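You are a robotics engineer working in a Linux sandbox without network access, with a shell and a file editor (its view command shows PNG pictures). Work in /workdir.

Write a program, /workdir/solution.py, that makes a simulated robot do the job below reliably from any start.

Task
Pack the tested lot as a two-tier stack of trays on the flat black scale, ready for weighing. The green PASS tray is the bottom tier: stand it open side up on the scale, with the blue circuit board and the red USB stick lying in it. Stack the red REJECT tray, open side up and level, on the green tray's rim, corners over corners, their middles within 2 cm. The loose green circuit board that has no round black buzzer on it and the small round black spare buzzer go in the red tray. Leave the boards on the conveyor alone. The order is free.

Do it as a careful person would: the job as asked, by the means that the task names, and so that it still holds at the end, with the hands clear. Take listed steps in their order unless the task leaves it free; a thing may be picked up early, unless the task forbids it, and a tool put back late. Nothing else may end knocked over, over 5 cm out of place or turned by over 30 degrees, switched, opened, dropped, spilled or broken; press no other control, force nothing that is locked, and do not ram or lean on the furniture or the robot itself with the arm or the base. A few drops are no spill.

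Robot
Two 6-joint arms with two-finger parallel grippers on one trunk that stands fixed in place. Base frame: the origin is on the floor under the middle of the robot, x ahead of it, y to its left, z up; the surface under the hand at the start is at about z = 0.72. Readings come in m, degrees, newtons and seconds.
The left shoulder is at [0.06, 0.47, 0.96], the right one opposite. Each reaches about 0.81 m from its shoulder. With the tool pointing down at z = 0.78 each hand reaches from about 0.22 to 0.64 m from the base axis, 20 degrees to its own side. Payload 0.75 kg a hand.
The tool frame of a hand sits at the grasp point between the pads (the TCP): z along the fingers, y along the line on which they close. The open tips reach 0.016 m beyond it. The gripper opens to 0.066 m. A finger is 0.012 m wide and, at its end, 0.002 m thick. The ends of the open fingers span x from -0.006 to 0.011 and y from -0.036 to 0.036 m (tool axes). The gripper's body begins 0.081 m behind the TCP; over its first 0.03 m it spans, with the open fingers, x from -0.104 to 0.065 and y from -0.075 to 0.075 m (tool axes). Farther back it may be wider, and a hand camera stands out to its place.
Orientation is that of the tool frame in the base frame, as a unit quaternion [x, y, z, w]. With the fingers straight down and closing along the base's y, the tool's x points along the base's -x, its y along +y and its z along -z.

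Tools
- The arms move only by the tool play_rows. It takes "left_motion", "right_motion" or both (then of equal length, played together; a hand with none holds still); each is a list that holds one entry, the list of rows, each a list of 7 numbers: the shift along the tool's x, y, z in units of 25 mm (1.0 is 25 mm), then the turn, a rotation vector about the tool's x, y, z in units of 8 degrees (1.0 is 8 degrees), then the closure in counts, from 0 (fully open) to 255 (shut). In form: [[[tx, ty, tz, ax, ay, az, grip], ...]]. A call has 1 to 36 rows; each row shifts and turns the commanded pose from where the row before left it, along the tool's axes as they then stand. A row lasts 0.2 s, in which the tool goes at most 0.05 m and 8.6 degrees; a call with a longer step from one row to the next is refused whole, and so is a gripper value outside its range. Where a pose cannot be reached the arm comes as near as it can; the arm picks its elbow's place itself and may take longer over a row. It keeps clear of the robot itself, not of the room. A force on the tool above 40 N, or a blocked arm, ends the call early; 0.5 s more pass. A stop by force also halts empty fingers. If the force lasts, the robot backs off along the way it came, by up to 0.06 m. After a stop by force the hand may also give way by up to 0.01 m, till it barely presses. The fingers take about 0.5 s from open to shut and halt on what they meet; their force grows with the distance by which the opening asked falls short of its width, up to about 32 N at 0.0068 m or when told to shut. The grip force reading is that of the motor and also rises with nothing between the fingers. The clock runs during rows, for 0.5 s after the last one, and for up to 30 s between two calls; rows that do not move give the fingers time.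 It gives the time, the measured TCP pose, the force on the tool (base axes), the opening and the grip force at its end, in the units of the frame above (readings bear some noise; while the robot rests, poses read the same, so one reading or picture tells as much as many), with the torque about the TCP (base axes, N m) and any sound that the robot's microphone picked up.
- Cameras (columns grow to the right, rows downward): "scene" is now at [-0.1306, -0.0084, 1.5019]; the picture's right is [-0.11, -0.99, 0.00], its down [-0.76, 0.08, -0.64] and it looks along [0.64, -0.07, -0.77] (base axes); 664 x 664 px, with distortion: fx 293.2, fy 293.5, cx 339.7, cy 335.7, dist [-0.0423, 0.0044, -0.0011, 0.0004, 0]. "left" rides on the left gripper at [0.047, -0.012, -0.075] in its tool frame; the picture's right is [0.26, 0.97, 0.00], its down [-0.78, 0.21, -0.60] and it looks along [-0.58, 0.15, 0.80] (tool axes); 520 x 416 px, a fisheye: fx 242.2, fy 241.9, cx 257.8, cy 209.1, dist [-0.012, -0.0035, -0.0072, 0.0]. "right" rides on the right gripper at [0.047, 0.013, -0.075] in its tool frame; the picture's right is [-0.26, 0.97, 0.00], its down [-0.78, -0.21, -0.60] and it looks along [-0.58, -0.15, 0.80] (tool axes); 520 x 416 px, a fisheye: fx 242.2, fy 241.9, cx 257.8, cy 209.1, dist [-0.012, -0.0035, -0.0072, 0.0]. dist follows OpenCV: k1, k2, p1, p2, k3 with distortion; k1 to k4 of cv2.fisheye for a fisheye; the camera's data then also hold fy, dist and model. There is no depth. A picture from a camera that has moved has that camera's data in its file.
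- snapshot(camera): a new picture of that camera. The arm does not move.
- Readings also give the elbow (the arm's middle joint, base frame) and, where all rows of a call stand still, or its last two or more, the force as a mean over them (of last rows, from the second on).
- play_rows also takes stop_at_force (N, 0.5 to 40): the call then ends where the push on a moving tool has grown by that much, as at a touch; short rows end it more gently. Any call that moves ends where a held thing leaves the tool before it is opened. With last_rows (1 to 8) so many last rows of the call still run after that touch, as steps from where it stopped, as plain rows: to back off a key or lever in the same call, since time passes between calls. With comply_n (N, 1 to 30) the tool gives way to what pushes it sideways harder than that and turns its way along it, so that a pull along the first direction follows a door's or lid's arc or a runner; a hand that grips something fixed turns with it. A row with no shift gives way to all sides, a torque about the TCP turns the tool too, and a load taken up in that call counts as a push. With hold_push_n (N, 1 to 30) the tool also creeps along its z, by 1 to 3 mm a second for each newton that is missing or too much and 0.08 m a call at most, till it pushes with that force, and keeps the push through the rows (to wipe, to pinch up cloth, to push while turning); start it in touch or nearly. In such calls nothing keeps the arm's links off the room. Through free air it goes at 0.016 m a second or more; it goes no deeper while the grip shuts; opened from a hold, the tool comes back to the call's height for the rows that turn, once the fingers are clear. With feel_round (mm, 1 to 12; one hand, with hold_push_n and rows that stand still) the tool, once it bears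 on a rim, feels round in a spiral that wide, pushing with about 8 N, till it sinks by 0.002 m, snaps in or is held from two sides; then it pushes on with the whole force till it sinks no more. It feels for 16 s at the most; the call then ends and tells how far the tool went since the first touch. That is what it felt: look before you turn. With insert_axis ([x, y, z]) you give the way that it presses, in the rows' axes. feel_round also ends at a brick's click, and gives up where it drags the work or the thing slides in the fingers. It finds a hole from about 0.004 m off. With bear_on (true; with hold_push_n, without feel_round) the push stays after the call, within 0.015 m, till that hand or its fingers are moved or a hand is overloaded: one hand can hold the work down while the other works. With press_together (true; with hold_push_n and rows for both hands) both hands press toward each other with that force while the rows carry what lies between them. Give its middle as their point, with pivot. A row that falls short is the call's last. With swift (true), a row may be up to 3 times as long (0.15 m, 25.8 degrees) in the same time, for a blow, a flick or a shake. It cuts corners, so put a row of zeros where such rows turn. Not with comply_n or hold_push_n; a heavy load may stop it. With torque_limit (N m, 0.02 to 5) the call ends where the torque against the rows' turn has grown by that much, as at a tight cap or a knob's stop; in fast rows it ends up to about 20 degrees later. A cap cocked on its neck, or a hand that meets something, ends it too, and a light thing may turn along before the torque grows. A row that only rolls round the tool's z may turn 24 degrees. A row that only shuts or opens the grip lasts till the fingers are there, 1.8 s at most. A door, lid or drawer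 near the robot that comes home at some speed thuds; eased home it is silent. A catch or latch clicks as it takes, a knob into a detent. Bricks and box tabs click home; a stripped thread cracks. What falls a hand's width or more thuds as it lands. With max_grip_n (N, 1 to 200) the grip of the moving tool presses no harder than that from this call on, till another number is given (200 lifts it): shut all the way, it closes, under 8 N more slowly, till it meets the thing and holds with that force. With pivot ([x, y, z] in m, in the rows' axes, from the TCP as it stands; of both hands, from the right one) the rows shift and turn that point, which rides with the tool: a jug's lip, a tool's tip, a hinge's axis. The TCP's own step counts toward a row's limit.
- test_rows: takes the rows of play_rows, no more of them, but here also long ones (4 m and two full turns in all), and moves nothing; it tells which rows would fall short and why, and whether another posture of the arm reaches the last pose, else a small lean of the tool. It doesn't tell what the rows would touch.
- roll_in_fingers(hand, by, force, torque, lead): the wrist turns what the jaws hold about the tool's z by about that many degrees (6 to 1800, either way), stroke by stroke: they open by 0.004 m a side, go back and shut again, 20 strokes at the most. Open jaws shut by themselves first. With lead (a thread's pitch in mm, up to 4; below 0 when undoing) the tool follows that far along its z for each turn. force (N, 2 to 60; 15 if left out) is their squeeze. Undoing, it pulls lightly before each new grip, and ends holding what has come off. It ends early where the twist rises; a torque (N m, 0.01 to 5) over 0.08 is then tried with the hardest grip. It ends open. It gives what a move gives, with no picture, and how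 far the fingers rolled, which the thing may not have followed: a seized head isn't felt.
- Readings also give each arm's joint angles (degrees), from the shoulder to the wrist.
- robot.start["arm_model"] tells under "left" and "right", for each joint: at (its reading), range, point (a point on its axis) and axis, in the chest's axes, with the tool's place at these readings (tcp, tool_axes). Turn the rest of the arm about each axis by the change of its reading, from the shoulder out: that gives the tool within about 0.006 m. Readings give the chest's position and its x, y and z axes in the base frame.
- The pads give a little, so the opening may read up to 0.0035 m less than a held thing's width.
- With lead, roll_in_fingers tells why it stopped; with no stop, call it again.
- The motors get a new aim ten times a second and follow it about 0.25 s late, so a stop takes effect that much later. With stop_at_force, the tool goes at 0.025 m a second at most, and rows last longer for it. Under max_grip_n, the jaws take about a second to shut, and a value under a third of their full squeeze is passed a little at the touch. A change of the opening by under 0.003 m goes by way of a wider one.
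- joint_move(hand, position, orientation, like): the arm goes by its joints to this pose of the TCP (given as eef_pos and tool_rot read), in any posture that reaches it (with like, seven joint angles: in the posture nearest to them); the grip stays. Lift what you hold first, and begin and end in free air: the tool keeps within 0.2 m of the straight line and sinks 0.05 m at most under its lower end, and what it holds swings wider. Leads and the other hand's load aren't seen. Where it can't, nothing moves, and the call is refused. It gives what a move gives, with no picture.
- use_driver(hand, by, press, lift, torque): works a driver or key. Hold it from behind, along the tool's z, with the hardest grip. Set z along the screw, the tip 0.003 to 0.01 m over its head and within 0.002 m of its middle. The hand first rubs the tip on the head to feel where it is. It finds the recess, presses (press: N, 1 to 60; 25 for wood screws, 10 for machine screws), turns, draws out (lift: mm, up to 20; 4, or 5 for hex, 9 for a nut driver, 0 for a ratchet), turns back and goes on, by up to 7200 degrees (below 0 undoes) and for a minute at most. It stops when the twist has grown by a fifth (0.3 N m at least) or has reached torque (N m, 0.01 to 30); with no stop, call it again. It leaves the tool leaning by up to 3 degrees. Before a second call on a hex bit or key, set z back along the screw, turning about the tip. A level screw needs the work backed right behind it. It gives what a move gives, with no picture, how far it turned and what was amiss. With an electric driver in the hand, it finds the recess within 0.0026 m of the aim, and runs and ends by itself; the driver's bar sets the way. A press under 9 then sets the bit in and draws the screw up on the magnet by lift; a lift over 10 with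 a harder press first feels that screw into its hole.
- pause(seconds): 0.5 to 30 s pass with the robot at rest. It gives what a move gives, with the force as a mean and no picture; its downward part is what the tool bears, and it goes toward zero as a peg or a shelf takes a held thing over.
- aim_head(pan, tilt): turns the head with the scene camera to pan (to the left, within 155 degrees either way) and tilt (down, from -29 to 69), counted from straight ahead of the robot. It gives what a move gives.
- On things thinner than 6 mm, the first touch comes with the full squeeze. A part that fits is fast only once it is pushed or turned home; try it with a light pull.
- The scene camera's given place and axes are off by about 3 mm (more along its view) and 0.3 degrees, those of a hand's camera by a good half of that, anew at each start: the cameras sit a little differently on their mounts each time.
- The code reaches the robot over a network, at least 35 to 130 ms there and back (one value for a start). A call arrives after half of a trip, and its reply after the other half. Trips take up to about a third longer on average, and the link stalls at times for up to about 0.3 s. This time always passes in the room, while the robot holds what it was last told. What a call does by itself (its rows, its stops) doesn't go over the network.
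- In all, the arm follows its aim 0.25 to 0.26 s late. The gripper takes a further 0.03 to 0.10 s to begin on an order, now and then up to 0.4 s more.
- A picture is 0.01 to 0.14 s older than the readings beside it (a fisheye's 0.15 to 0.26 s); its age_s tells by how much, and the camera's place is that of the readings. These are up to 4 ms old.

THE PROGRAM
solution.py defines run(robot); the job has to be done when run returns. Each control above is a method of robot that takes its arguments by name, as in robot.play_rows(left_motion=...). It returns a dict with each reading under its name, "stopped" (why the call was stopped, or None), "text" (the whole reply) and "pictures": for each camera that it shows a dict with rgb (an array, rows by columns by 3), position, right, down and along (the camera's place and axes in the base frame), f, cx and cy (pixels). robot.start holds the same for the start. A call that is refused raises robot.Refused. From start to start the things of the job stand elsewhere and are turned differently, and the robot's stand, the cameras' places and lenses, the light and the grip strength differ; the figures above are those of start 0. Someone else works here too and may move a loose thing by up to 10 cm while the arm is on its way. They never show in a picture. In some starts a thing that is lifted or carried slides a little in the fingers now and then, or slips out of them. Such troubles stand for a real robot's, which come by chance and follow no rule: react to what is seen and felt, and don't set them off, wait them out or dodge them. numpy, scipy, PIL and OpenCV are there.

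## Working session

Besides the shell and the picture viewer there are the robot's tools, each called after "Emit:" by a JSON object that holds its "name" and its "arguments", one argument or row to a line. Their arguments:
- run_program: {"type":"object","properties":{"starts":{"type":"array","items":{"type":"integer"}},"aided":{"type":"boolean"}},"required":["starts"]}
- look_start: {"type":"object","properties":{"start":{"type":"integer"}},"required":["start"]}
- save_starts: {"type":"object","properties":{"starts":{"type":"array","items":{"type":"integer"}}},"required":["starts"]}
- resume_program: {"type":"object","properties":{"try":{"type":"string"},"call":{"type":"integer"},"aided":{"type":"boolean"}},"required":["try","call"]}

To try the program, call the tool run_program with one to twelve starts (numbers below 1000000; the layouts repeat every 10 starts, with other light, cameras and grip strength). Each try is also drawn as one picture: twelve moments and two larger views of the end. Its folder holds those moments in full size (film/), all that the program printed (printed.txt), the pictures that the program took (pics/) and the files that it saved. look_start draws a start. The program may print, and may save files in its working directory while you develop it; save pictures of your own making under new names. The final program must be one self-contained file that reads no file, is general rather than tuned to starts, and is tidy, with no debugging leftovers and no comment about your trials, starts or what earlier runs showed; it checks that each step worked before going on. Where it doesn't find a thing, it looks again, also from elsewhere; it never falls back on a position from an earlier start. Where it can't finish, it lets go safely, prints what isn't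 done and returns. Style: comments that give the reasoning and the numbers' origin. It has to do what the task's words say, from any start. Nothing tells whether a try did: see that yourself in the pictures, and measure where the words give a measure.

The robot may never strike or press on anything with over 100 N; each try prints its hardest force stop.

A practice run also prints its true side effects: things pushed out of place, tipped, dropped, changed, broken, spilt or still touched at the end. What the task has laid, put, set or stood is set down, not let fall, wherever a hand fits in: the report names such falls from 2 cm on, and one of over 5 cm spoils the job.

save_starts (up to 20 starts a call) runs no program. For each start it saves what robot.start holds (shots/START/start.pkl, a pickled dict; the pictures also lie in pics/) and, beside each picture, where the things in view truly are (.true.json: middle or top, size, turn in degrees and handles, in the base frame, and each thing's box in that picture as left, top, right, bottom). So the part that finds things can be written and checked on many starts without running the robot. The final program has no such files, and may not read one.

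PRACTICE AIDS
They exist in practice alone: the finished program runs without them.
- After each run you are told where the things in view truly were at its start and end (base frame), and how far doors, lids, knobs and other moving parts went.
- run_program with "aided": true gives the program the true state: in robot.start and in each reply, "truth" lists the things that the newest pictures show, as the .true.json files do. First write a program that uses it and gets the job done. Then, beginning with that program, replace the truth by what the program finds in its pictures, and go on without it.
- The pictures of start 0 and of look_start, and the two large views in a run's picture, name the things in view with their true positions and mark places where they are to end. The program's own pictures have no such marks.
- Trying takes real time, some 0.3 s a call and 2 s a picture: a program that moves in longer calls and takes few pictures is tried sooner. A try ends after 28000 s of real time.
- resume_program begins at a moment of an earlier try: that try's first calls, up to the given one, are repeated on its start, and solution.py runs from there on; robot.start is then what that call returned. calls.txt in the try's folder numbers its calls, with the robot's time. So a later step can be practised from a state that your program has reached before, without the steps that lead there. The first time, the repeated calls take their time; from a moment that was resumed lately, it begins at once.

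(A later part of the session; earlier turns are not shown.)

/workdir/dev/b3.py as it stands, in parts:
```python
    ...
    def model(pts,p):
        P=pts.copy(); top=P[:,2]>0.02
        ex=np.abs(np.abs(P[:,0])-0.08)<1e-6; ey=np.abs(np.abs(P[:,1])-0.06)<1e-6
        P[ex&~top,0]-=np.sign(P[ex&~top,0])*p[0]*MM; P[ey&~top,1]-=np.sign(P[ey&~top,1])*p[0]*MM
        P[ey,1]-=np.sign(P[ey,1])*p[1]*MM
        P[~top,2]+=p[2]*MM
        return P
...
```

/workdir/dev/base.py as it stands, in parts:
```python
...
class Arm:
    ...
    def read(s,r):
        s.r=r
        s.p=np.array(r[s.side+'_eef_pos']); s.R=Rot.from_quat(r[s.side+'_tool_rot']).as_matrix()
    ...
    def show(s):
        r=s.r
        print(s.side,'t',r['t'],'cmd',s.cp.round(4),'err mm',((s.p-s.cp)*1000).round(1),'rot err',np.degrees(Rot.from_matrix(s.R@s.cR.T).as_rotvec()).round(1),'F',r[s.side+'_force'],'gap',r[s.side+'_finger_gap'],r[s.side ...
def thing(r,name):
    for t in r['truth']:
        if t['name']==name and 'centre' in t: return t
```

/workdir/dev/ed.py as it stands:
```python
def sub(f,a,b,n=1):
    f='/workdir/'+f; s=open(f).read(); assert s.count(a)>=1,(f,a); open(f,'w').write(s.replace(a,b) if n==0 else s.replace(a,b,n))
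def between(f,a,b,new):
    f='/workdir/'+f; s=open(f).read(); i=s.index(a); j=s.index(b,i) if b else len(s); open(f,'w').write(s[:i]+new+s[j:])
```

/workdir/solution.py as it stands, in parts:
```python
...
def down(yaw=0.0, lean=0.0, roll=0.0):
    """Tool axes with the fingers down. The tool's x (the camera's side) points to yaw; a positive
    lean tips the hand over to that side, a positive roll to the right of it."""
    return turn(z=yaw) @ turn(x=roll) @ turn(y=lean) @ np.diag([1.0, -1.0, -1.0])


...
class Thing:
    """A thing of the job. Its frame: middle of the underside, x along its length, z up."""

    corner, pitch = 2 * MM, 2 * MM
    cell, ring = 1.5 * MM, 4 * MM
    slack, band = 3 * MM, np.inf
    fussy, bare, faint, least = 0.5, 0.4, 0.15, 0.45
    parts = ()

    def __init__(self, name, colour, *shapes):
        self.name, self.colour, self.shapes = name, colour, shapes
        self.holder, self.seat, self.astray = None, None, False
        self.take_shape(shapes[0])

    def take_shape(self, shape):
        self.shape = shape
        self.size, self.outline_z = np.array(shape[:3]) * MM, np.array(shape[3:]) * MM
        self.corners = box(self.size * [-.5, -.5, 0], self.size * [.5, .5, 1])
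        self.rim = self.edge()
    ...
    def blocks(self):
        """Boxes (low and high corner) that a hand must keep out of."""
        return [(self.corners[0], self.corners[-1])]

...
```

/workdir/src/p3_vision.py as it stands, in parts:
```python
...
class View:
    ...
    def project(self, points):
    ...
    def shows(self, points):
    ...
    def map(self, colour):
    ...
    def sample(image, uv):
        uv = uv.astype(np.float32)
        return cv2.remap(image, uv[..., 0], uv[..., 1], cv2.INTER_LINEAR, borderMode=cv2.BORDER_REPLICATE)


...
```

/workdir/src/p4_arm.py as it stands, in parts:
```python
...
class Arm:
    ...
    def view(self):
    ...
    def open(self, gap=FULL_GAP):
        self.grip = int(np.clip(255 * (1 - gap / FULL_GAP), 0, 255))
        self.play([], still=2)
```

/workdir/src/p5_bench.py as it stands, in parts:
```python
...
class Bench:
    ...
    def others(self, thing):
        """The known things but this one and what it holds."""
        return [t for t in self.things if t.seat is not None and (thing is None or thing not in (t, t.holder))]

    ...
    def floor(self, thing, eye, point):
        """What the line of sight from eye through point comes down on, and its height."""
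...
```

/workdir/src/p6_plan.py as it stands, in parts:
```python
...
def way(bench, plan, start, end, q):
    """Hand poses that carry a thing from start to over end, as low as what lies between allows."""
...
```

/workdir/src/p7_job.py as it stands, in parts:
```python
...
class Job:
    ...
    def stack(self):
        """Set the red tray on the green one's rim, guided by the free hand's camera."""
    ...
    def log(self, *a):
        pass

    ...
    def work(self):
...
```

```bash
cd /workdir && rm -rf src_old4 && cp -r src src_old4 && cat > src/p1_geometry.py <<'EOF'
"""Packs the tested lot as a two-tier stack of trays on the scale.

The order is: buzzer into the red tray, green tray onto the scale, USB stick and blue board into
it, red tray onto its rim, green board into the red tray. The green board comes last because the
arm that reaches it need not reach the red tray while that stands on the bench.

The scene camera tells where things stand, and all places are counted in its frame. The hands lie
millimetres and degrees from where their motors say, so before each grip the hand's camera looks
into a tray: a large, level outline at a known place, which gives the hand's true pose. Heights
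are found by touch. The trays have 3 mm walls and no lip, so the free hand's camera watches the
rims while the red tray is set down.

The bench is surveyed anew after every step, and whatever is not in its place is done again. That
also covers a thing that someone has moved or that has slipped out of the fingers.

Numbers marked "given" are from the robot's description or the task. The sizes of the things and
fixtures, their colours and the joints' lag are measured on this equipment. Lengths are in metres
and angles in radians; poses are 4 x 4 matrices.
"""

import collections
import contextlib
import copy
import itertools

import cv2
import numpy as np
from scipy import fft
from scipy.spatial import ConvexHull
from scipy.spatial.transform import Rotation

MM = 0.001
DEG = np.pi / 180


class Trouble(Exception):
    """A step did not work. The job frees the hands, looks at the bench again and goes on."""


# ---------------------------------------------------------------- geometry

def pose(p=(0, 0, 0), R=None):
    T = np.eye(4)
    T[:3, 3] = p
    if R is not None:
        T[:3, :3] = R
    return T


def turn(x=0.0, y=0.0, z=0.0):
    """Rotation matrix of a rotation vector."""
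    return cv2.Rodrigues(np.array([x, y, z], float))[0]


def flat(x, y, z, yaw=0.0):
    """A level pose."""
    return pose((x, y, z), turn(z=yaw))


def raised(T, dz):
    return pose((0, 0, dz)) @ T


def inv(T):
    return pose(-T[:3, :3].T @ T[:3, 3], T[:3, :3].T)


def apply(T, points):
    return np.asarray(points, float) @ T[:3, :3].T + T[:3, 3]


def minus(A, B):
    """Shift and turn (six numbers, base axes) that take pose B to pose A."""
    return np.r_[A[:3, 3] - B[:3, 3], Rotation.from_matrix(A[:3, :3] @ B[:3, :3].T).as_rotvec()]


def plus(T, d):
    """The inverse of minus: T, shifted and turned by d."""
    return pose(T[:3, 3] + d[:3], turn(*d[3:]) @ T[:3, :3])


def yaw_of(T):
    return np.arctan2(T[1, 0], T[0, 0])


def tilt_of(T):
    return np.arccos(np.clip(T[2, 2], -1, 1))


def levelled(T, z=None):
    """T without its tilt, and at the height z if that is given."""
    return flat(T[0, 3], T[1, 3], T[2, 3] if z is None else z, yaw_of(T))


def wrap(angle, period=2 * np.pi):
    return (angle + period / 2) % period - period / 2


def apart(A, B):
    """The distance between two poses, seen from above."""
    return np.linalg.norm(A[:2, 3] - B[:2, 3])


def between(some, others):
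    """The least gap between two sets of balls (x, y, z, radius)."""
    return (np.linalg.norm(some[:, None, :3] - others[:, :3], axis=-1) - some[:, None, 3] - others[:, 3]).min()


def orthonormal(M):
    """The rotation nearest to M; axes are reported with few digits."""
    u, _, vt = np.linalg.svd(np.asarray(M, float))
    return u @ vt


def box(low, high):
    """The eight corners of a box, from low to high."""
    return np.array(list(itertools.product(*zip(low, high))), float)


class Solid:
    """A convex body, to ask what it hides from a camera."""

    def __init__(self, corners, margin=0.0):
        self.corners = corners
        planes = np.unique(ConvexHull(corners).equations.round(6), axis=0)
        self.normals, self.offsets = planes[:, :3], planes[:, 3] - margin

    def hides(self, eye, points):
        """A line of sight is cut if it is behind all faces at once before it gets to its point."""
        start = self.normals @ eye + self.offsets
        rate = self.normals @ (points - eye).T
        t = -start[:, None] / np.where(np.abs(rate) < 1e-9, 1e-9, rate)
        enter = np.where(rate < 0, t, 0).max(0)
        leave = np.where(rate >= 0, t, 1).min(0)
        return enter < np.minimum(leave, 1)
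EOF
cat > src/p2_things.py <<'EOF'


# ---------------------------------------------------------------- things

TABLE = 0.72        # the bench's top (given)
WALL = 3 * MM       # a tray's walls and floor
FULL_GAP = 66 * MM  # the open gripper (given)
# With the fingers straight down an arm ends short of the scale. Each step of lean gains 24 mm,
# as the wrist lies 0.2 m behind the fingers.
LEANS = np.array([0, 7, -7, 14, -14, 21, -21, 28, -28, 35, -35, 42]) * DEG


def down(yaw=0.0, lean=0.0, roll=0.0):
    """Tool axes with the fingers down. The tool's x (the camera's side) points to yaw; a positive
    lean tips the hand over to that side, a positive roll to the right of it."""
    return turn(z=yaw) @ turn(x=roll) @ turn(y=lean) @ np.diag([1.0, -1.0, -1.0])


def pinch(point, yaw, lean, roll=0.0):
    """The hand's pose when the lowest corner of its finger tips is level with point. The tips lie
    16 mm beyond the TCP (given); their corners lie 7 mm either side of x = 1 mm."""
    tips = pose(np.add(point, (0, 0, 7 * MM * abs(np.sin(lean)))), down(yaw, lean, roll))
    return tips @ pose((-1 * MM, 0, -16 * MM))


class Thing:
    """A thing of the job. Its frame: middle of the underside, x along its length, z up.

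    A shape is its length, width and height in mm, and the two heights at which its near and far
    edges show. Its seat is its pose on its holder (the scale or a tray), or in the base frame if
    it has none; so what is packed goes along with its tray. A thing is astray from when it has
    left the fingers unplanned till it has been set down properly.

    What can be carried also has grips (hand poses in its frame), openings (gaps to come down with,
    the preferred one first) and a thickness (the gaps that can be read while it is held).
    """

    corner = 2 * MM  # the rounded part of a corner, left out of the outline
    pitch = 2 * MM   # between the points of the outline
    cell = 1.5 * MM  # grid of the search, a small part of the thing's width
    ring = 4 * MM    # width of the ring round it, in which its colour should not show
    band = np.inf    # how far in from the outline its colour should show
    slack = 3 * MM   # how far an edge may lie from where the search put it; less than to the next edge
    fussy = 0.5      # how much an uneven ring counts against a place
    bare = 0.4       # the share of the ring that has to be in view for a full score
    faint = 0.15     # the least score that counts as seen; a clear view scores 0.5 to 1
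    least = 0.45     # the least share of the visible outline that has to lie on edges
    parts = ()       # raised parts of another colour

    def __init__(self, name, colour, *shapes):
        self.name, self.colour, self.shapes = name, colour, shapes
        self.holder, self.seat, self.astray = None, None, False
        self.take_shape(shapes[0])

    def take_shape(self, shape):
        self.shape = shape
        self.size, self.outline_z = np.array(shape[:3]) * MM, np.array(shape[3:]) * MM
        self.corners = box(self.size * [-.5, -.5, 0], self.size * [.5, .5, 1])
        self.rim = self.edge()

    @property
    def pose(self):
        """Where it is in the base frame; None if that is not known."""
        if self.holder is None:
            return self.seat
        return None if self.holder.pose is None else self.holder.pose @ self.seat

    @property
    def aslant(self):
        """Whether it may lean on others; the small things are too short to bridge anything."""
        return self.astray and self.size[0] > 60 * MM

    def put(self, T, holder=None):
        self.holder, self.seat = holder, T if holder is None else inv(holder.pose) @ T

    def lose(self, T=None):
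        """Note that it lies somewhere near its last pose, or near T, perhaps on a slant."""
        self.put(self.pose if T is None else T)
        self.astray = True

    def turned_like(self, T, like):
        """An outline does not tell the ends apart: T or T turned end for end, whichever is nearer to like."""
        return T if like is None or T[:3, 0] @ like[:3, 0] >= 0 else T @ flat(0, 0, 0, np.pi)

    def trust(self, share):
        """What a patch of its colour is worth when this share of the outline lies on edges."""
        return share ** 1.5

    def blocks(self):
        """Boxes (low and high corner) that a hand must keep out of."""
        return [(self.corners[0], self.corners[-1])]

    def covers(self, point, margin=0.0):
        return (np.abs(apply(inv(self.pose), point)[:2]) < self.size[:2] / 2 + margin).all()

    def edge(self):
        """Points round its underside, with their outward normals."""
        half = self.size[:2] / 2
        points, normals = [], []
        for axis, sign in itertools.product((0, 1), (-1, 1)):
            n, t = np.eye(3)[axis] * sign, np.eye(3)[1 - axis]
            span = half[1 - axis] - self.corner
            for s in np.linspace(-span, span, int(2 * span / self.pitch) + 2):
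                points.append(n * half[axis] + t * s)
                normals.append(n)
        return np.array(points), np.array(normals)

    def outline(self, eye):
        """Points on the silhouette seen from eye: the foot of the sides that face it, the top of the others."""
        points, normals = self.rim[0].copy(), self.rim[1]
        points[:, 2] = np.where(((eye - points) * normals).sum(1) > 0, *self.outline_z)
        return points, normals

    def stencil(self, yaw, eye, cell, ring):
        """Masks of the silhouette and of a ring round it, as seen on the plane at half its height.
        The blurred strip along the outline belongs to neither."""
        n = int((np.linalg.norm(self.size) * 0.7 + 2 * ring) / cell)

        def drawn(points):
            rays = points @ turn(z=yaw).T - eye
            on_plane = eye[:2] + rays[:, :2] * (self.outline_z.mean() - eye[2]) / rays[:, 2:]
            hull = cv2.convexHull(np.int32(np.round((on_plane[:, ::-1] / cell + n) * 16)))
            return cv2.fillConvexPoly(np.zeros((2 * n + 1, 2 * n + 1), np.uint8), hull, 1, shift=4)

        inside = drawn(np.vstack([self.rim[0] + (0, 0, z) for z in self.outline_z]))
        distance = cv2.distanceTransform(1 - inside, cv2.DIST_L2, 5) * cell
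        around = (distance > ring / 2) & (distance < ring * 1.5)
        depth = (cv2.distanceTransform(inside, cv2.DIST_L2, 5) - 0.5) * cell
        inside &= (depth > ring / 6) & (depth < self.band)
        for part in self.parts:
            inside &= 1 - drawn(part.corners)
        return np.float32(inside), np.float32(around)


class Scale(Thing):
    """Only its border counts, since a tray may cover the rest. Shadows and fixtures are dark
    too, so its outline weighs more than its colour."""

    corner, pitch = 22 * MM, 6 * MM
    cell, ring = 4 * MM, 8 * MM
    slack, band = 12 * MM, 17 * MM
    faint = 0.08

    def trust(self, share):
        return share ** 3


class Tray(Thing):
    """Too wide for the gripper, so it is pinched by a wall."""

    corner, pitch = 7 * MM, 5 * MM
    cell, ring = 3 * MM, 8 * MM
    slack, band = 15 * MM, 20 * MM
    # The opening leaves 15 mm either side of the wall. The pads give, so a wall reads about 2 mm.
    openings, thickness = (34 * MM,), (0.5 * MM, 6 * MM)

    def blocks(self):
        low, high = self.corners[0], self.corners[-1]
        return [wall for axis in np.eye(3, dtype=bool)[:2] for wall in
                ((low, np.where(axis, low + WALL, high)), (np.where(axis, high - WALL, low), high))]

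    def grips(self):
        """At the middle of a wall, where the weight does not twist it in the pads, with 22 mm of
        wall between them and the tips 10 mm over the floor."""
        for side in range(4):
            out = side * np.pi / 2
            middle = turn(z=out)[:, 0] * (self.size[side % 2] - WALL) / 2 + (0, 0, 13 * MM)
            for camera, lean in itertools.product((-1, 1), LEANS):
                yield pinch(middle, out + camera * np.pi / 2, lean)


class Board(Thing):
    """Its top is 5 mm high and carries two connector rows, 6 mm wide, 25 mm either side of its
    middle. Its whole width leaves the open fingers only 2 mm a side, so it is pinched by a row,
    unless it lies on its face."""

    corner, pitch = 2 * MM, 3 * MM
    cell, ring = 2 * MM, 4 * MM
    slack, faint = 4 * MM, 0.08
    parts = [Solid(box((-38 * MM, s * 22 * MM, 5 * MM), (38 * MM, s * 28 * MM, 12 * MM))) for s in (-1, 1)]
    overturned = False

    @property
    def openings(self):
        return (FULL_GAP,) if self.overturned else (24 * MM,)

    @property
    def thickness(self):
        return (50 * MM, 63 * MM) if self.overturned else (2.5 * MM, 10 * MM)

    def grips(self):
        """Within 10 mm of a row's middle, as other parts stand near its ends. A leaning hand grips
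        off the middle, so that its fingers rise over the board and not over the tray's wall."""
        for row, yaw, lean in itertools.product((-1, 1), (0, np.pi), LEANS):
            along = -np.cos(yaw) * np.clip(-lean / (15 * DEG), -1, 1) * 10 * MM
            if self.overturned:
                yield pinch((0, row * 1 * MM, 0), yaw, lean)
            else:
                yield pinch((along, row * 25 * MM, 5 * MM), yaw, lean, row * np.cos(yaw) * 3 * DEG)

    def note_side(self, view):
        """On the underside the board's own colour shows where the black connectors would."""
        rows = apply(self.pose, np.array([(x, y, 11) for x in np.linspace(-34, 34, 30) for y in (-25, 25)]) * MM)
        seen = view.shows(rows)
        tint = view.sample(view.map(self.colour), view.project(rows)[None])[0]
        self.overturned = seen.sum() > 10 and np.median(tint[seen]) > 15


class Stick(Thing):
    """Its frame is that of its red body, which is gripped across its width."""

    openings, thickness = (36 * MM, 28 * MM), (6 * MM, 21 * MM)

    def blocks(self):
        """The bare plug stands out by up to 14 mm, at either end for all the outline tells."""
        return [(self.corners[0] - (14 * MM, 0, 0), self.corners[-1] + (14 * MM, 0, 0))]

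    def grips(self):
        """A rolled hand gets in beside a wall; it is raised by what its lower finger sinks."""
        for yaw, lean, roll in itertools.product((0, np.pi), LEANS, (0, 12 * DEG, -12 * DEG)):
            yield pinch((0, 0, 14 * MM * abs(roll)), yaw, lean, roll)


class Buzzer(Thing):
    """A dark dot of a few pixels, like any screw or hole; what sets it apart is the bare bench all round."""

    cell, ring = 1 * MM, 4 * MM
    fussy, bare, faint, least = 2.0, 0.8, 0.12, 0.52
    openings, thickness = (30 * MM, 22 * MM), (7 * MM, 15 * MM)

    def grips(self):
        for yaw, lean in itertools.product(np.arange(0, 360, 30) * DEG, LEANS):
            yield pinch((0, 0, 0), yaw, lean)

    def trust(self, share):
        return 0.5 + 0.5 * share

    def turned_like(self, T, like):
        return T if like is None else pose(T[:3, 3], like[:3, :3])

    def edge(self):
        angles = np.arange(0, 360, 15) * DEG
        normals = np.column_stack([np.cos(angles), np.sin(angles), 0 * angles])
        return normals * self.size[0] / 2, normals
EOF
python3 - <<'EOF'
import numpy as np
# which way does the leaning hand go relative to `along`?
exec(open('/workdir/src/p1_geometry.py').read()); exec(open('/workdir/src/p2_things.py').read())
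b=Board('b','blue',(94,62,12,3.5,5))
for g in list(b.grips())[:6]+list(b.grips())[15:17]:
    tips=apply(g,(0.001,0,0.016)); wrist=apply(g,(0,0,-0.1)); print((tips*1000).round(1),(wrist*1000).round(0))
EOF
```

```text
[  0. -25.   5.] [ -1. -19. 121.]
[  4.7 -25.    5.9] [ 18. -19. 121.]
[ -4.7 -25.    5.9] [-20. -19. 121.]
[  9.3 -25.    6.7] [ 36. -19. 119.]
[ -9.3 -25.    6.7] [-38. -19. 119.]
[ 10.  -25.    7.5] [ 51. -19. 116.]
[ -9.3 -25.    6.7] [-36. -19. 119.]
[  9.3 -25.    6.7] [ 38. -19. 119.]
```

```bash
cd /workdir/dev && python3 - <<'EOF'
from ed import *
f='src/p2_things.py'
between(f,'        """Within 10 mm of a row','            if self.overturned:','''        """Within 10 mm of a row's middle, as other parts stand near its ends; a hand that leans for
        reach takes its own side of that. The 3 degrees of roll let the inner finger land on the
        board first, so that the outer one closes over the board's edge and not against it."""
        for row, yaw, lean in itertools.product((-1, 1), (0, np.pi), LEANS):
            along = np.cos(yaw) * np.clip(lean / (15 * DEG), -1, 1) * 10 * MM
''')
EOF
cd /workdir && cat > src/p3_vision.py <<'EOF'


# ---------------------------------------------------------------- pictures

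# Tints (see View.map) from which on a colour may be, and surely is, what the pixel shows. The
# upper one is about half of what the palest thing of that colour has; grey has 0, give or take
# its grain. Dark is counted from the surroundings, since the light is uneven.
SURELY = {"red": (12, 40), "green": (6, 22), "blue": (8, 30), "dark": (-15, 65)}
COARSE_TURNS = np.arange(0, 180, 15) * DEG
FINE_TURNS = np.array([0, -5, 5, -10, 10, -15, 15]) * DEG
# How far a fit may stray from its guess in x, y, z and about these axes. The scene camera is right
# to 0.3 degrees (given), so there a thing stays level at its height; a hand's camera is off by
# 2 to 6 degrees (given), and a dropped thing may lean any way.
SCENE_SIGMA = np.array([10 * MM, 10 * MM, 0.1 * MM, 0.1 * DEG, 0.1 * DEG, 5 * DEG])
HAND_SIGMA = np.array([10 * MM, 10 * MM, 6 * MM, 3 * DEG, 3 * DEG, 5 * DEG])
LOOSE_SIGMA = np.array([10 * MM, 10 * MM, 12 * MM, 10 * DEG, 10 * DEG, 8 * DEG])


def finger_solids(gap, margin):
    """The fingers in the tool frame, each a wedge on a block; corners in mm, as their camera shows them."""
    wedge = [(-7, 0, 18), (8, 0, 18), (-7, 3, 18), (8, 3, 18), (21, 5, -39), (21, 23, -39),
             (-28, 7, -58), (-28, 28, -58)]
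    block = box((-22, 6, -85), (27, 30, -40))
    return [Solid((np.array(part) * MM + (0, gap / 2, 0)) * (1, side, 1), margin)
            for part in (wedge, block) for side in (-1, 1)]


def white_balance(picture):
    """Gains that make the grey of the bench read 160, so that tints mean the same in every camera and light."""
    pixels = picture["rgb"].reshape(-1, 3).astype(float)
    level = pixels.mean(1)
    grey = (level > 70) & (level < 235) & (np.ptp(pixels, axis=1) < 0.2 * level)
    return 160 / np.median(pixels[grey], axis=0) if grey.sum() > 1000 else np.ones(3)


class View:
    """One picture with its lens, its place and what stands in its way (pairs of a pose and a Solid)."""

    def __init__(self, picture, gain=None, place=None):
        self.lens = picture
        axes = np.column_stack([picture[k] for k in ("right", "down", "along")])
        self.place = pose(picture["position"], orthonormal(axes)) if place is None else place
        self.blockers = []
        self.rgb = picture["rgb"].astype(np.float32)
        if gain is not None:
            self.rgb *= np.float32(gain)
        self.maps = {}

    def within(self, T):
        """The same view, with places counted in the frame T."""
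        view, back = copy.copy(self), inv(T)
        view.place, view.blockers = back @ self.place, [(back @ place, solid) for place, solid in self.blockers]
        return view

    def project(self, points):
        """Pixels of points, by OpenCV's two lens models. Their polynomials fold back far outside
        the picture, so the angle from the axis is capped just beyond the picture's corners."""
        x, y, z = np.moveaxis(apply(inv(self.place), points), -1, 0)
        lens, k = self.lens, self.lens["dist"]
        r = np.hypot(x, y) + 1e-12
        angle = np.arctan2(r, z)
        if lens["model"] == "fisheye":
            a2 = np.minimum(angle, 1.3) ** 2
            s = angle * (1 + a2 * (k[0] + a2 * (k[1] + a2 * (k[2] + a2 * k[3])))) / r
            u, v = x * s, y * s
        else:
            s = np.tan(np.minimum(angle, 1.1)) / r
            a, b = x * s, y * s
            r2 = a * a + b * b
            s = 1 + r2 * (k[0] + r2 * (k[1] + r2 * k[4]))
            u = a * s + 2 * k[2] * a * b + k[3] * (r2 + 2 * a * a)
            v = b * s + k[2] * (r2 + 2 * b * b) + 2 * k[3] * a * b
        return np.stack([lens["f"] * u + lens["cx"], lens["fy"] * v + lens["cy"]], -1)

    def shows(self, points):
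        """Which points lie in the picture, outside a fisheye's dark corners, and are not hidden."""
        uv = self.project(points)
        h, w = self.rgb.shape[:2]
        ok = (uv > 3).all(-1) & (uv < (w - 4, h - 4)).all(-1)
        if self.lens["model"] == "fisheye":
            ok &= np.linalg.norm(uv - (self.lens["cx"], self.lens["cy"]), axis=-1) < 0.48 * w
        for place, solid in self.blockers:
            back = inv(place)
            ok[ok] = ~solid.hides(apply(back, self.place[:3, 3]), apply(back, points[ok]))
        return ok

    def map(self, colour):
        """The tint of each pixel: by how much a colour outweighs the others. Dark is taken as a
        logarithm, so that it steps alike in light and in shade, and any colour counts against it."""
        if colour not in self.maps:
            r, g, b = np.moveaxis(self.rgb, -1, 0)
            if colour == "red":
                tint = r - np.maximum(g, b)
            elif colour == "green":
                tint = np.minimum(g - r, 1.3 * (g - b))
            elif colour == "blue":
                tint = b - (r + g) / 2
            else:
                tint = -50 * np.log(self.rgb.max(-1) + 0.7 * np.ptp(self.rgb, axis=-1) + 10)
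            self.maps[colour] = tint
        return self.maps[colour]

    def likeness(self, colour, points, seen):
        """How surely, from 0 to 1, a grid of points shows a colour."""
        (low, high), uv = SURELY[colour], self.project(points)
        tint, weight = self.sample(self.map(colour), uv), 1
        if colour == "dark" and seen.any():
            # The lighter third of what is in view is the ground; the red tray's shaded floor is not black.
            tint -= np.percentile(tint[seen], 35)
            weight = np.clip((60 - self.sample(self.map("red"), uv)) / 35, 0, 1)
        return np.clip((tint - low) / (high - low), 0, 1) * weight

    @staticmethod
    def sample(image, uv):
        uv = uv.astype(np.float32)
        return cv2.remap(image, uv[..., 0], uv[..., 1], cv2.INTER_LINEAR, borderMode=cv2.BORDER_REPLICATE)


def search(view, thing, middle, span, base, cell, yaws):
    """The three likeliest places (score, pose) of a thing that stands level at the height base.

    The picture is laid flat on the thing's plane, where its size is known, and matched with its
    stencil: a place scores by the colour inside, less the colour in the ring and its unevenness."""
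    z, eye = base + thing.outline_z.mean(), view.place[:3, 3]
    yaws = yaws[:1] if isinstance(thing, Buzzer) else yaws
    # The ring has to lie beyond the blur, which is about two pixels.
    ring = max(thing.ring, 2.2 * np.linalg.norm(np.r_[middle, z] - eye) / view.lens["f"])
    stencils = [thing.stencil(yaw, eye - np.r_[middle, base], cell, ring) for yaw in yaws]
    n = len(stencils[0][0]) // 2
    xs, ys = (m + cell * np.arange(-k - n, k + n + 1) for m, k in zip(middle, np.ceil(span / cell)))
    grid = np.stack(np.meshgrid(xs, ys, [z], indexing="ij"), -1)[:, :, 0]
    valid = np.float32(view.shows(grid))
    image = view.likeness(thing.colour, grid, valid > 0) * valid
    shape = [fft.next_fast_len(k, True) for k in valid.shape]
    spectra = fft.rfft2(np.stack([valid, image, image ** 2]), shape)

    def means(mask, layers):
        product = spectra[:layers] * fft.rfft2(mask / mask.sum(), shape).conj()
        return fft.irfft2(product, shape)[:, :len(xs) - 2 * n, :len(ys) - 2 * n]

    scores = []
    for inside, outside in stencils:
        (shown, colour), (free, around, square) = means(inside, 2), means(outside, 3)
        around, square = around / np.maximum(free, 0.05), square / np.maximum(free, 0.05)
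        spread = np.sqrt(np.maximum(square - around ** 2, 0))
        # Up to 40 % of the inside may be hidden, as by the fingers, at no loss.
        contrast = colour / np.maximum(shown, 0.6) - around - thing.fussy * spread
        scores.append(contrast * np.minimum(free / thing.bare, 1))
    best, centres, places = np.max(scores, axis=0), grid[n:-n, n:-n, :2], []
    for _ in range(3):
        at = np.unravel_index(best.argmax(), best.shape)
        places.append((best[at], flat(*centres[at], base, yaws[np.argmax([s[at] for s in scores])])))
        best[np.linalg.norm(centres - centres[at], axis=-1) < thing.size[0]] = -1
    return places


def search_near(view, thing, T, span, yaws=FINE_TURNS):
    """The likeliest place (score, pose) within span of T, in the plane of T."""
    score, step = search(view.within(T), thing, np.zeros(2), np.full(2, span), 0, thing.cell, yaws)[0]
    return score, T @ step


def find_edges(view, thing, T, reach):
    """Search across the visible outline, up to reach pixels, for where the thing's colour ends.
    Gives the outline's points, the ways across it, the pixels found and their weights."""
    eye = apply(inv(T), view.place[:3, 3])
    points, normals = thing.outline(eye)
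    seen = view.shows(apply(T, points))
    for part in thing.parts:
        seen &= ~part.hides(eye, points)
    points, normals = points[seen], normals[seen]
    if len(points) < 4:
        return None
    tangents = np.cross((0, 0, 1), normals)
    uv, ahead, out = (view.project(apply(T, points + d * MM)) for d in (0, tangents, normals))
    along = (ahead - uv) / np.linalg.norm(ahead - uv, axis=1, keepdims=True)
    across = along[:, ::-1] * (1, -1)
    across *= np.sign(((out - uv) * across).sum(1, keepdims=True))

    # Profiles in half pixels, averaged over four pixels along the edge against the grain.
    steps = np.arange(-reach - 3, reach + 3.1, 0.5)
    lines = uv[:, None] + across[:, None] * steps[:, None]
    profile = np.mean([view.sample(view.map(thing.colour), lines + along[:, None] * s)
                       for s in (-1.5, -0.5, 0.5, 1.5)], axis=0)
    # The slope of a Gaussian one pixel wide, scaled to tell the height of a step.
    taps = np.arange(-6, 7)
    kernel = -taps * np.exp(-taps ** 2 / 8.0)
    fall = cv2.filter2D(profile, -1, np.float32(kernel / kernel[:6].sum())[None])[:, 5:-5]
    steps = steps[5:-5]

    # The steepest fall wins, a near one before a far one; a parabola places it between the samples.
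    peak = (fall[:, 1:-1] >= fall[:, :-2]) & (fall[:, 1:-1] >= fall[:, 2:])
    best = 1 + np.argmax(peak * fall[:, 1:-1] * (1 - 0.5 * (steps[1:-1] / reach) ** 2), axis=1)
    rows = np.arange(len(points))
    a, b, c = fall[rows, best - 1], fall[rows, best], fall[rows, best + 1]
    offset = steps[best] + 0.25 * np.clip((a - c) / np.minimum(a - 2 * b + c, -1e-6), -1, 1)
    # A fall of 4 is no more than grain; from 12 on it counts in full.
    weight = np.clip((b - 4) / 8, 0, 1) * peak[rows, best - 1]
    return points, across, uv + across * offset[:, None], weight


class Fit:
    """A pose with its standard deviations, and how many of the outline's visible points lie on edges."""

    def __init__(self, T=None, good=(), spread=None):
        self.pose, self.spread, self.score = T, spread, 0.0
        self.shown, self.count = len(good), int(np.sum(good))
        self.share = self.count / max(self.shown, 1)


def fit_outline(view, thing, guess, sigma):
    """The pose near guess at which the thing's outline lies on the edges of its colour.

    Gauss-Newton with robust weights. The search for edges narrows from the thing's slack to 2.5
    pixels, the width of a blurred edge; a point within half of that lies on its edge."""
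    T, prior = guess, np.diag(1 / np.square(sigma))
    pixels = thing.slack * view.lens["f"] / np.linalg.norm(guess[:3, 3] - view.place[:3, 3])
    for reach in np.geomspace(max(pixels, 2.5), 2.5, 5):
        edges = find_edges(view, thing, T, reach)
        if edges is None:
            return Fit()
        points, across, found, weight = edges

        def misfit(U):
            return ((view.project(apply(U, points)) - found) * across).sum(1)

        for scale in np.geomspace(reach / 2, max(reach / 6, 0.5), 4):
            r = misfit(T)
            J = np.column_stack([(misfit(plus(T, d)) - r) / 1e-5 for d in np.eye(6) * 1e-5])
            w = weight / (1 + (r / scale) ** 2) ** 2 / (2 * scale) ** 2
            H = J.T @ (J * w[:, None]) + prior
            T = plus(T, -np.linalg.solve(H, J.T @ (w * r) + prior @ minus(T, guess)))
    return Fit(T, (np.abs(misfit(T)) < 1.2) & (weight > 0.3), np.sqrt(np.diag(np.linalg.inv(H))))


def propped(view, thing, T):
    """Poses that look much like the level pose T, of a thing that leans with one side on another.
    The tilts are those of a tray or board that rests on the scale's edge or on a rim."""
    sight = view.place[:3, 3] - T[:3, 3]
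    for tilt, axis in itertools.product(np.array([12, -12, 28, -28]) * DEG, np.eye(3)[:2]):
        U = T @ pose(R=turn(*axis * tilt))
        yield pose(sight / sight[2] * (T[2, 3] - apply(U, thing.corners)[:, 2].min())) @ U


def find(view, thing, middle, span, base, sigma):
    """Fits of the thing within span of middle, the likeliest first.

    Its last pose and the peaks of a coarse search are each refined; a peak also crosswise, since a
    partly hidden thing matches either way. A fit at the last pose counts half as much again."""
    known = [] if thing.pose is None else [thing.pose if thing.aslant else levelled(thing.pose, base)]
    peaks = search(view, thing, np.array(middle), np.array(span), base, 2 * thing.cell, COARSE_TURNS)
    guesses = known + [T @ flat(0, 0, 0, yaw) for score, T in peaks if score > 0.03 for yaw in (0, np.pi / 2)]
    if thing.aslant:
        sigma, guesses = LOOSE_SIGMA, guesses[:3] + [U for T in guesses[1:3] for U in propped(view, thing, T)]
    fits = []
    for guess in guesses:
        score, near = search_near(view, thing, guess, 10 * thing.cell)
        fit = max((fit_outline(view, thing, T, sigma) for T in (near, guess)), key=lambda fit: fit.count * fit.share)
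        if thing.aslant and fit.share > thing.least:
            score = search_near(view, thing, fit.pose, 0, [0])[0]
        fit.score = score * thing.trust(fit.share)
        if fit.score > thing.faint and fit.share > thing.least:
            fits.append(fit)
    return sorted(fits, key=lambda fit: -fit.score * (1 + 0.5 * any(apart(fit.pose, K) < 25 * MM for K in known)))
EOF
cat > src/p4_arm.py <<'EOF'


# ---------------------------------------------------------------- arms

JOINTS = [0, 1, 3, 4, 5, 6]  # of the seven readings, the third belongs to no joint


class Chain:
    """An arm's kinematics, from robot.start["arm_model"]. Its joints are, in this order: waist,
    shoulder, elbow, forearm roll, wrist bend and wrist roll."""

    def __init__(self, model, chest):
        self.zero = np.array(model["at"])[JOINTS] * DEG
        # 5 degrees inside the ranges, and away from the straight elbow and the straight wrist,
        # near which the robot cannot follow its rows.
        self.low, self.high = np.array(model["range"])[JOINTS].T * DEG + [[5 * DEG], [-5 * DEG]]
        self.high[2], self.low[4] = 161 * DEG, 10 * DEG
        self.points = apply(chest, np.array(model["point"])[JOINTS])
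        axes = np.array(model["axis"])[JOINTS] @ chest[:3, :3].T
        self.axes = axes / np.linalg.norm(axes, axis=1, keepdims=True)
        self.tool = chest @ pose(model["tcp"], orthonormal(np.transpose(model["tool_axes"])))
        self.shoulder = self.points[1]
        self.wrist = apply(inv(self.tool), self.points[4])

    def forward(self, q):
        """Tool pose, Jacobian and a point on each joint's axis."""
        R, p, axes, points = np.eye(3), np.zeros(3), np.empty((6, 3)), np.empty((6, 3))
        for i, angle in enumerate(q - self.zero):
            axes[i], points[i] = R @ self.axes[i], R @ self.points[i] + p
            R = R @ turn(*self.axes[i] * angle)
            p = points[i] - R @ self.points[i]
        T = pose(p, R) @ self.tool
        return T, np.vstack([np.cross(axes, T[:3, 3] - points).T, axes.T]), points

    def solve(self, goal, q):
        """Newton's method from q, in steps short enough to keep its posture. Also tells whether it got there."""
        for _ in range(30):
            T, J, _ = self.forward(q)
            e = minus(goal, T)
            if np.abs(e).max() < 2e-5:
                return q, True
            step = np.linalg.solve(J.T @ J + 1e-6 * np.eye(6), J.T @ e)
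            q = q + step * min(1, 0.4 / np.abs(step).max())
        return q, False

    def arm_vector(self, T):
        """From the shoulder to the wrist, with the tool at T."""
        return apply(T, self.wrist) - self.shoulder

    def angles(self, T, near=None):
        """Joint angles for a pose (elbow up, wrist bent down), or None where it is out of reach."""
        v = self.arm_vector(T)
        if np.linalg.norm(v) > 0.603:  # upper arm and forearm make 0.606 m
            return None
        q = near
        if near is None:
            q = np.r_[np.arctan2(v[1], v[0]) * self.axes[0, 2], np.array([20, 95, 0, 65, 0]) * DEG]
            seed, J, _ = self.forward(q)
            q[5] = minus(T, seed)[3:] @ J[3:, 5]
        q, solved = self.solve(T, q)
        if near is None:
            q[5] = wrap(q[5])
        return q if solved and (q > self.low).all() and (q < self.high).all() else None

    def follow(self, path, q):
        """Joint angles along a path, going on from q; None if a part of it is out of reach."""
        angles = []
        for T in path:
            q = self.angles(T, q)
            if q is None:
                return None
            angles.append(q)
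        return angles

    def strain(self, T, q):
        """How near a pose lies to the ends of the arm's reach; 1 is worth avoiding. The length
        weighs most: beyond 0.59 m the joints' friction alone can read as the 40 N that end a call."""
        over = [(np.linalg.norm(self.arm_vector(T)) - 0.570) / 0.008, (q[2] - 145 * DEG) / (6 * DEG),
                (30 * DEG - q[4]) / (8 * DEG), (abs(q[5]) - 140 * DEG) / (10 * DEG)]
        return np.sum(np.maximum(over, 0) ** 2)


def eased(length):
    """Fractions of a way that is length steps long. They start and end gently, and as the middle
    ones are 1.3 times the mean, there are that many more of them."""
    n = int(np.ceil(1.3 * length + 1e-9))
    s = np.arange(1, n + 1) / n
    return s - 0.3 * np.sin(2 * np.pi * s) / (2 * np.pi)


def line(A, B, step, long_way=False):
    """Poses from A to B. The turn about the vertical is kept apart from the rest, so that what
    is held level stays level. A turn counts as the way that a point 0.22 m off, like the wrist, goes."""
    D = B[:3, :3] @ A[:3, :3].T
    yaw = np.arctan2(D[1, 0] - D[0, 1], D[0, 0] + D[1, 1])
    rest = Rotation.from_matrix(turn(z=-yaw) @ D).as_rotvec()
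    if long_way:
        yaw -= np.copysign(2 * np.pi, yaw)
    shift = B[:3, 3] - A[:3, 3]
    length = max(np.linalg.norm(shift), np.hypot(yaw, np.linalg.norm(rest)) * 0.22) / step
    return [pose(A[:3, 3] + shift * k, turn(z=yaw * k) @ turn(*rest * k) @ A[:3, :3]) for k in eased(length)]


def hand_balls(gap):
    """Balls (x, y, z, radius in the tool frame) that fill the fingers, the body (given), the
    camera (given) and, last, the two that fill the wrist."""
    half = gap / 2 / MM
    finger = [(x, half + r, z, r) for z, r, xs in [(14, 2, (-4, 6)), (5, 3, (-5, 7)), (-5, 4.5, (-6, 8)),
                                                   (-16, 6.5, (-7, 8)), (-30, 10, (-8, 9)), (-50, 15, (-12, 12))]
              for x in xs]
    body = [(x, y, -96, 15) for x in (-89, -55, -20, 15, 50) for y in (-60, -20, 20, 60)]
    rest = [(47, 0, -80, 22), (0, 0, -150, 45), (0, 0, -200, 45)]
    return np.array(finger + [(x, -y, z, r) for x, y, z, r in finger] + body + rest) * MM


class Arm:
    """One arm with its gripper and camera. It has three poses: the one last commanded, the one
    read from the motors, which lags behind that, and the hand's true one. Goals are true poses."""

    def __init__(self, robot, side):
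        start = robot.start
        self.robot, self.side = robot, side
        chest = pose(start["chest position"], np.transpose(start["chest axes"]))
        self.chain = Chain(start["arm_model"][side], chest)
        self.note(start)
        self.mount = inv(self.read) @ View(start["pictures"][side]).place
        self.lens, self.gain = start["pictures"][side], white_balance(start["pictures"][side])
        self.command, self.grip = None, 0
        # The way each joint last went, and what its lag is beyond the model, for either way.
        self.way, self.trim = np.ones(6), np.zeros((2, 6))
        # The true pose against the one that is read.
        self.shift, self.twist = np.zeros(3), np.eye(3)

    def note(self, reply):
        """Take over the readings. The angles are solved for the pose, which is read more finely."""
        side = self.side
        self.read = pose(reply[side + "_eef_pos"], Rotation.from_quat(reply[side + "_tool_rot"]).as_matrix())
        self.joints = [float(angle) for angle in reply[side + "_joint angles"]]
        self.q = self.chain.solve(self.read, np.array(self.joints)[JOINTS] * DEG)[0]
        self.gap = reply[side + "_finger_gap"]

    @property
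    def hand(self):
        """Where the hand truly is, as far as its camera has told."""
        return pose(self.read[:3, 3] + self.shift, self.twist @ self.read[:3, :3])

    def as_read(self, T):
        """What the motors read when the hand is truly at T."""
        return pose(T[:3, 3] - self.shift, self.twist.T @ T[:3, :3])

    def correct(self, seen, known):
        """Take the hand to be where it must be for a thing seen at one pose to stand at the other."""
        hand = known @ inv(seen) @ self.hand
        self.shift, self.twist = hand[:3, 3] - self.read[:3, 3], hand[:3, :3] @ self.read[:3, :3].T

    def angles(self, T):
        return self.chain.angles(self.as_read(T))

    def within_reach(self, T):
        """T, drawn in towards the shoulder till the arm is no longer than 0.585 m (see Chain.strain)."""
        v = self.chain.arm_vector(self.as_read(T))
        share = np.sqrt(max(0.585 ** 2 - v[2] ** 2, 0)) / np.linalg.norm(v[:2])
        return pose(v * (1, 1, 0) * min(share - 1, 0)) @ T

    def balls(self, T, q, gap):
        """The hand and, last, four balls for the forearm, in the base frame."""
        local = hand_balls(gap)
        elbow, wrist = self.chain.forward(q)[2][[2, 4]]
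        forearm = [np.r_[wrist + (elbow - wrist) * k, 35 * MM] for k in (0.2, 0.4, 0.6, 0.8)]
        return np.vstack([np.column_stack([apply(T, local[:, :3]), local[:, 3]]), forearm])

    def view(self):
        """A new picture. The camera's place in it is a fresher reading than the last move's."""
        picture = self.robot.snapshot(camera=self.side)["pictures"][self.side]
        view = View(picture, self.gain)
        self.read = view.place @ inv(self.mount)
        self.q = self.chain.solve(self.read, self.q)[0]
        view.place = self.hand @ self.mount
        view.blockers = [(self.hand, solid) for solid in finger_solids(self.gap, 3 * MM)]
        return view

    def lag(self, q, way):
        """How far the joints come to rest from their command: the arm's weight draws them down
        and friction holds them back. At the shoulder both grow with the reach (degrees, measured)."""
        reach = np.linalg.norm(self.chain.arm_vector(self.chain.forward(q)[0])[:2])
        weight = np.array([0, 4.0 * reach - 0.46, 0.28, 0, 0.1, 0])
        friction = np.array([0.15, 1.85 * reach + 0.35, 0.28, 0.2, 0.1, 0.15])
        return (weight - way * friction) * DEG + ((1 + way) * self.trim[0] + (1 - way) * self.trim[1]) / 2

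    def resync(self):
        """Rows go on from the commanded pose, which is not known at first or after a stop.
        joint_move sets it outright; 20 mm up is more than the arm sags, so the hand does not sink."""
        goal = raised(self.read, 20 * MM)
        try:
            self.note(self.robot.joint_move(hand=self.side, position=goal[:3, 3].tolist(), like=self.joints,
                                            orientation=Rotation.from_matrix(goal[:3, :3]).as_quat().tolist()))
        except self.robot.Refused:
            goal = self.chain.forward(self.q - self.lag(self.q, self.way))[0]
        self.command = goal

    def play(self, commands, still=0):
        """Command these poses, then stand for some rows. A row counts in 25 mm and 8 degrees, and
        may be 50 mm and 8.6 degrees long; a call takes 36 of them (given)."""
        if self.command is None:
            self.resync()
        rows = []
        for T in commands:
            local = inv(self.command) @ T
            rv = Rotation.from_matrix(local[:3, :3]).as_rotvec()
            n = int(np.ceil(max(np.linalg.norm(local[:3, 3]) / 0.048, np.linalg.norm(rv) / (8.3 * DEG), 1e-6)))
            for i in range(n):
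                rows.append([*turn(*rv * -i / n) @ local[:3, 3] / n / 0.025, *rv / n / (8 * DEG), self.grip])
            self.command = T
        rows += [[0] * 6 + [self.grip]] * still
        for i in range(0, len(rows), 36):
            try:
                reply = self.robot.play_rows(**{self.side + "_motion": [np.array(rows[i:i + 36], float).tolist()]})
            except self.robot.Refused as refusal:
                self.command = None
                raise Trouble("a move was refused: %s" % refusal)
            self.note(reply)
            if reply["stopped"]:
                self.command = None
                raise Trouble("a move was %s" % reply["stopped"])

    def run(self, angles, free=True):
        """Go through these joint angles, each commanded ahead by its lag, and come to rest."""
        commands, before = [], self.q
        for q in angles:
            self.way = np.where(np.abs(q - before) > 0.02 * DEG, np.sign(q - before), self.way)
            if not free:
                # Near a touch the shoulder counts as going down: a change of its way moves the command by 2 cm.
                self.way[1] = 1
            commands.append(self.chain.forward(q - self.lag(q, self.way))[0])
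            before = q
        self.play(commands, still=2)
        if free:
            # In free air what is left over is lag, and trims the next command; that of the other
            # way a little too, as a load adds to both. More than any lag means that the arm is caught.
            if np.abs(self.q - angles[-1]).max() > 4 * DEG:
                self.command = None
                raise Trouble("the %s arm did not get where it was sent" % self.side)
            self.trim += np.outer([1, 1], self.q - angles[-1]) * np.where([self.way > 0, self.way < 0], 1, 0.3)
            self.trim = np.clip(self.trim, -1.2 * DEG, 1.2 * DEG)

    def trace(self, path, free=True):
        angles = self.chain.follow([self.as_read(T) for T in path], self.q)
        if angles is None:
            raise Trouble("the %s arm cannot reach far enough" % self.side)
        self.run(angles, free)

    def move(self, goal, step=20 * MM, free=True):
        """Go straight to goal. A step takes 0.2 s (given), so 20 mm is 0.1 m a second."""
        self.trace(line(self.hand, goal, step), free)

    def swing(self, goal):
        """Go to goal by the joints, which cannot leave the arm's reach on the way. The steps are
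        two thirds of what a row allows, since the way bends."""
        q = self.angles(goal)
        if q is None:
            raise Trouble("the %s arm cannot reach far enough" % self.side)
        length = max(np.linalg.norm(goal[:3, 3] - self.hand[:3, 3]) / (33 * MM), np.abs(q - self.q).max() / (6 * DEG))
        self.run([self.q + (q - self.q) * k for k in eased(length)])

    def touch_down(self, goal, start, step=2.5 * MM, wobbly=False):
        """Lower the hand to start over goal, and on in steps till it is held up. Tells how far
        over goal that was.

        The force reading is mostly friction, so the touch is told by the height: two steps bring
        the hand down by less than one. At about 1 N a millimetre the soft arm then presses with a
        few newtons, and a command in the middle of the shoulder's friction takes those off.
        Something wobbly would give way instead of holding the hand up, so there it stops at goal."""
        self.move(raised(goal, start), 12 * MM)
        height, over = min(start, self.hand[2, 3] - goal[2, 3]), []
        while height > -20 * MM:
            height -= step
            self.move(raised(goal, height), free=False)
            over.append(self.hand[2, 3] - goal[2, 3])
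            if (len(over) > 2 and over[-3] - over[-1] < 0.8 * step) or (wobbly and over[-1] < 1 * MM):
                self.play([self.chain.forward(self.q - self.lag(self.q, np.array([0, -0.15, 0, 0, 0, 0])))[0]], still=1)
                return over[-1]
        raise Trouble("the %s hand met nothing where it should" % self.side)

    def set_gap(self, gap):
        """Open or shut the fingers; 0 is the full grip."""
        self.grip = int(np.clip(255 * (1 - gap / FULL_GAP), 0, 255))
        self.play([], still=2)
EOF
```

```text
(no output)
```

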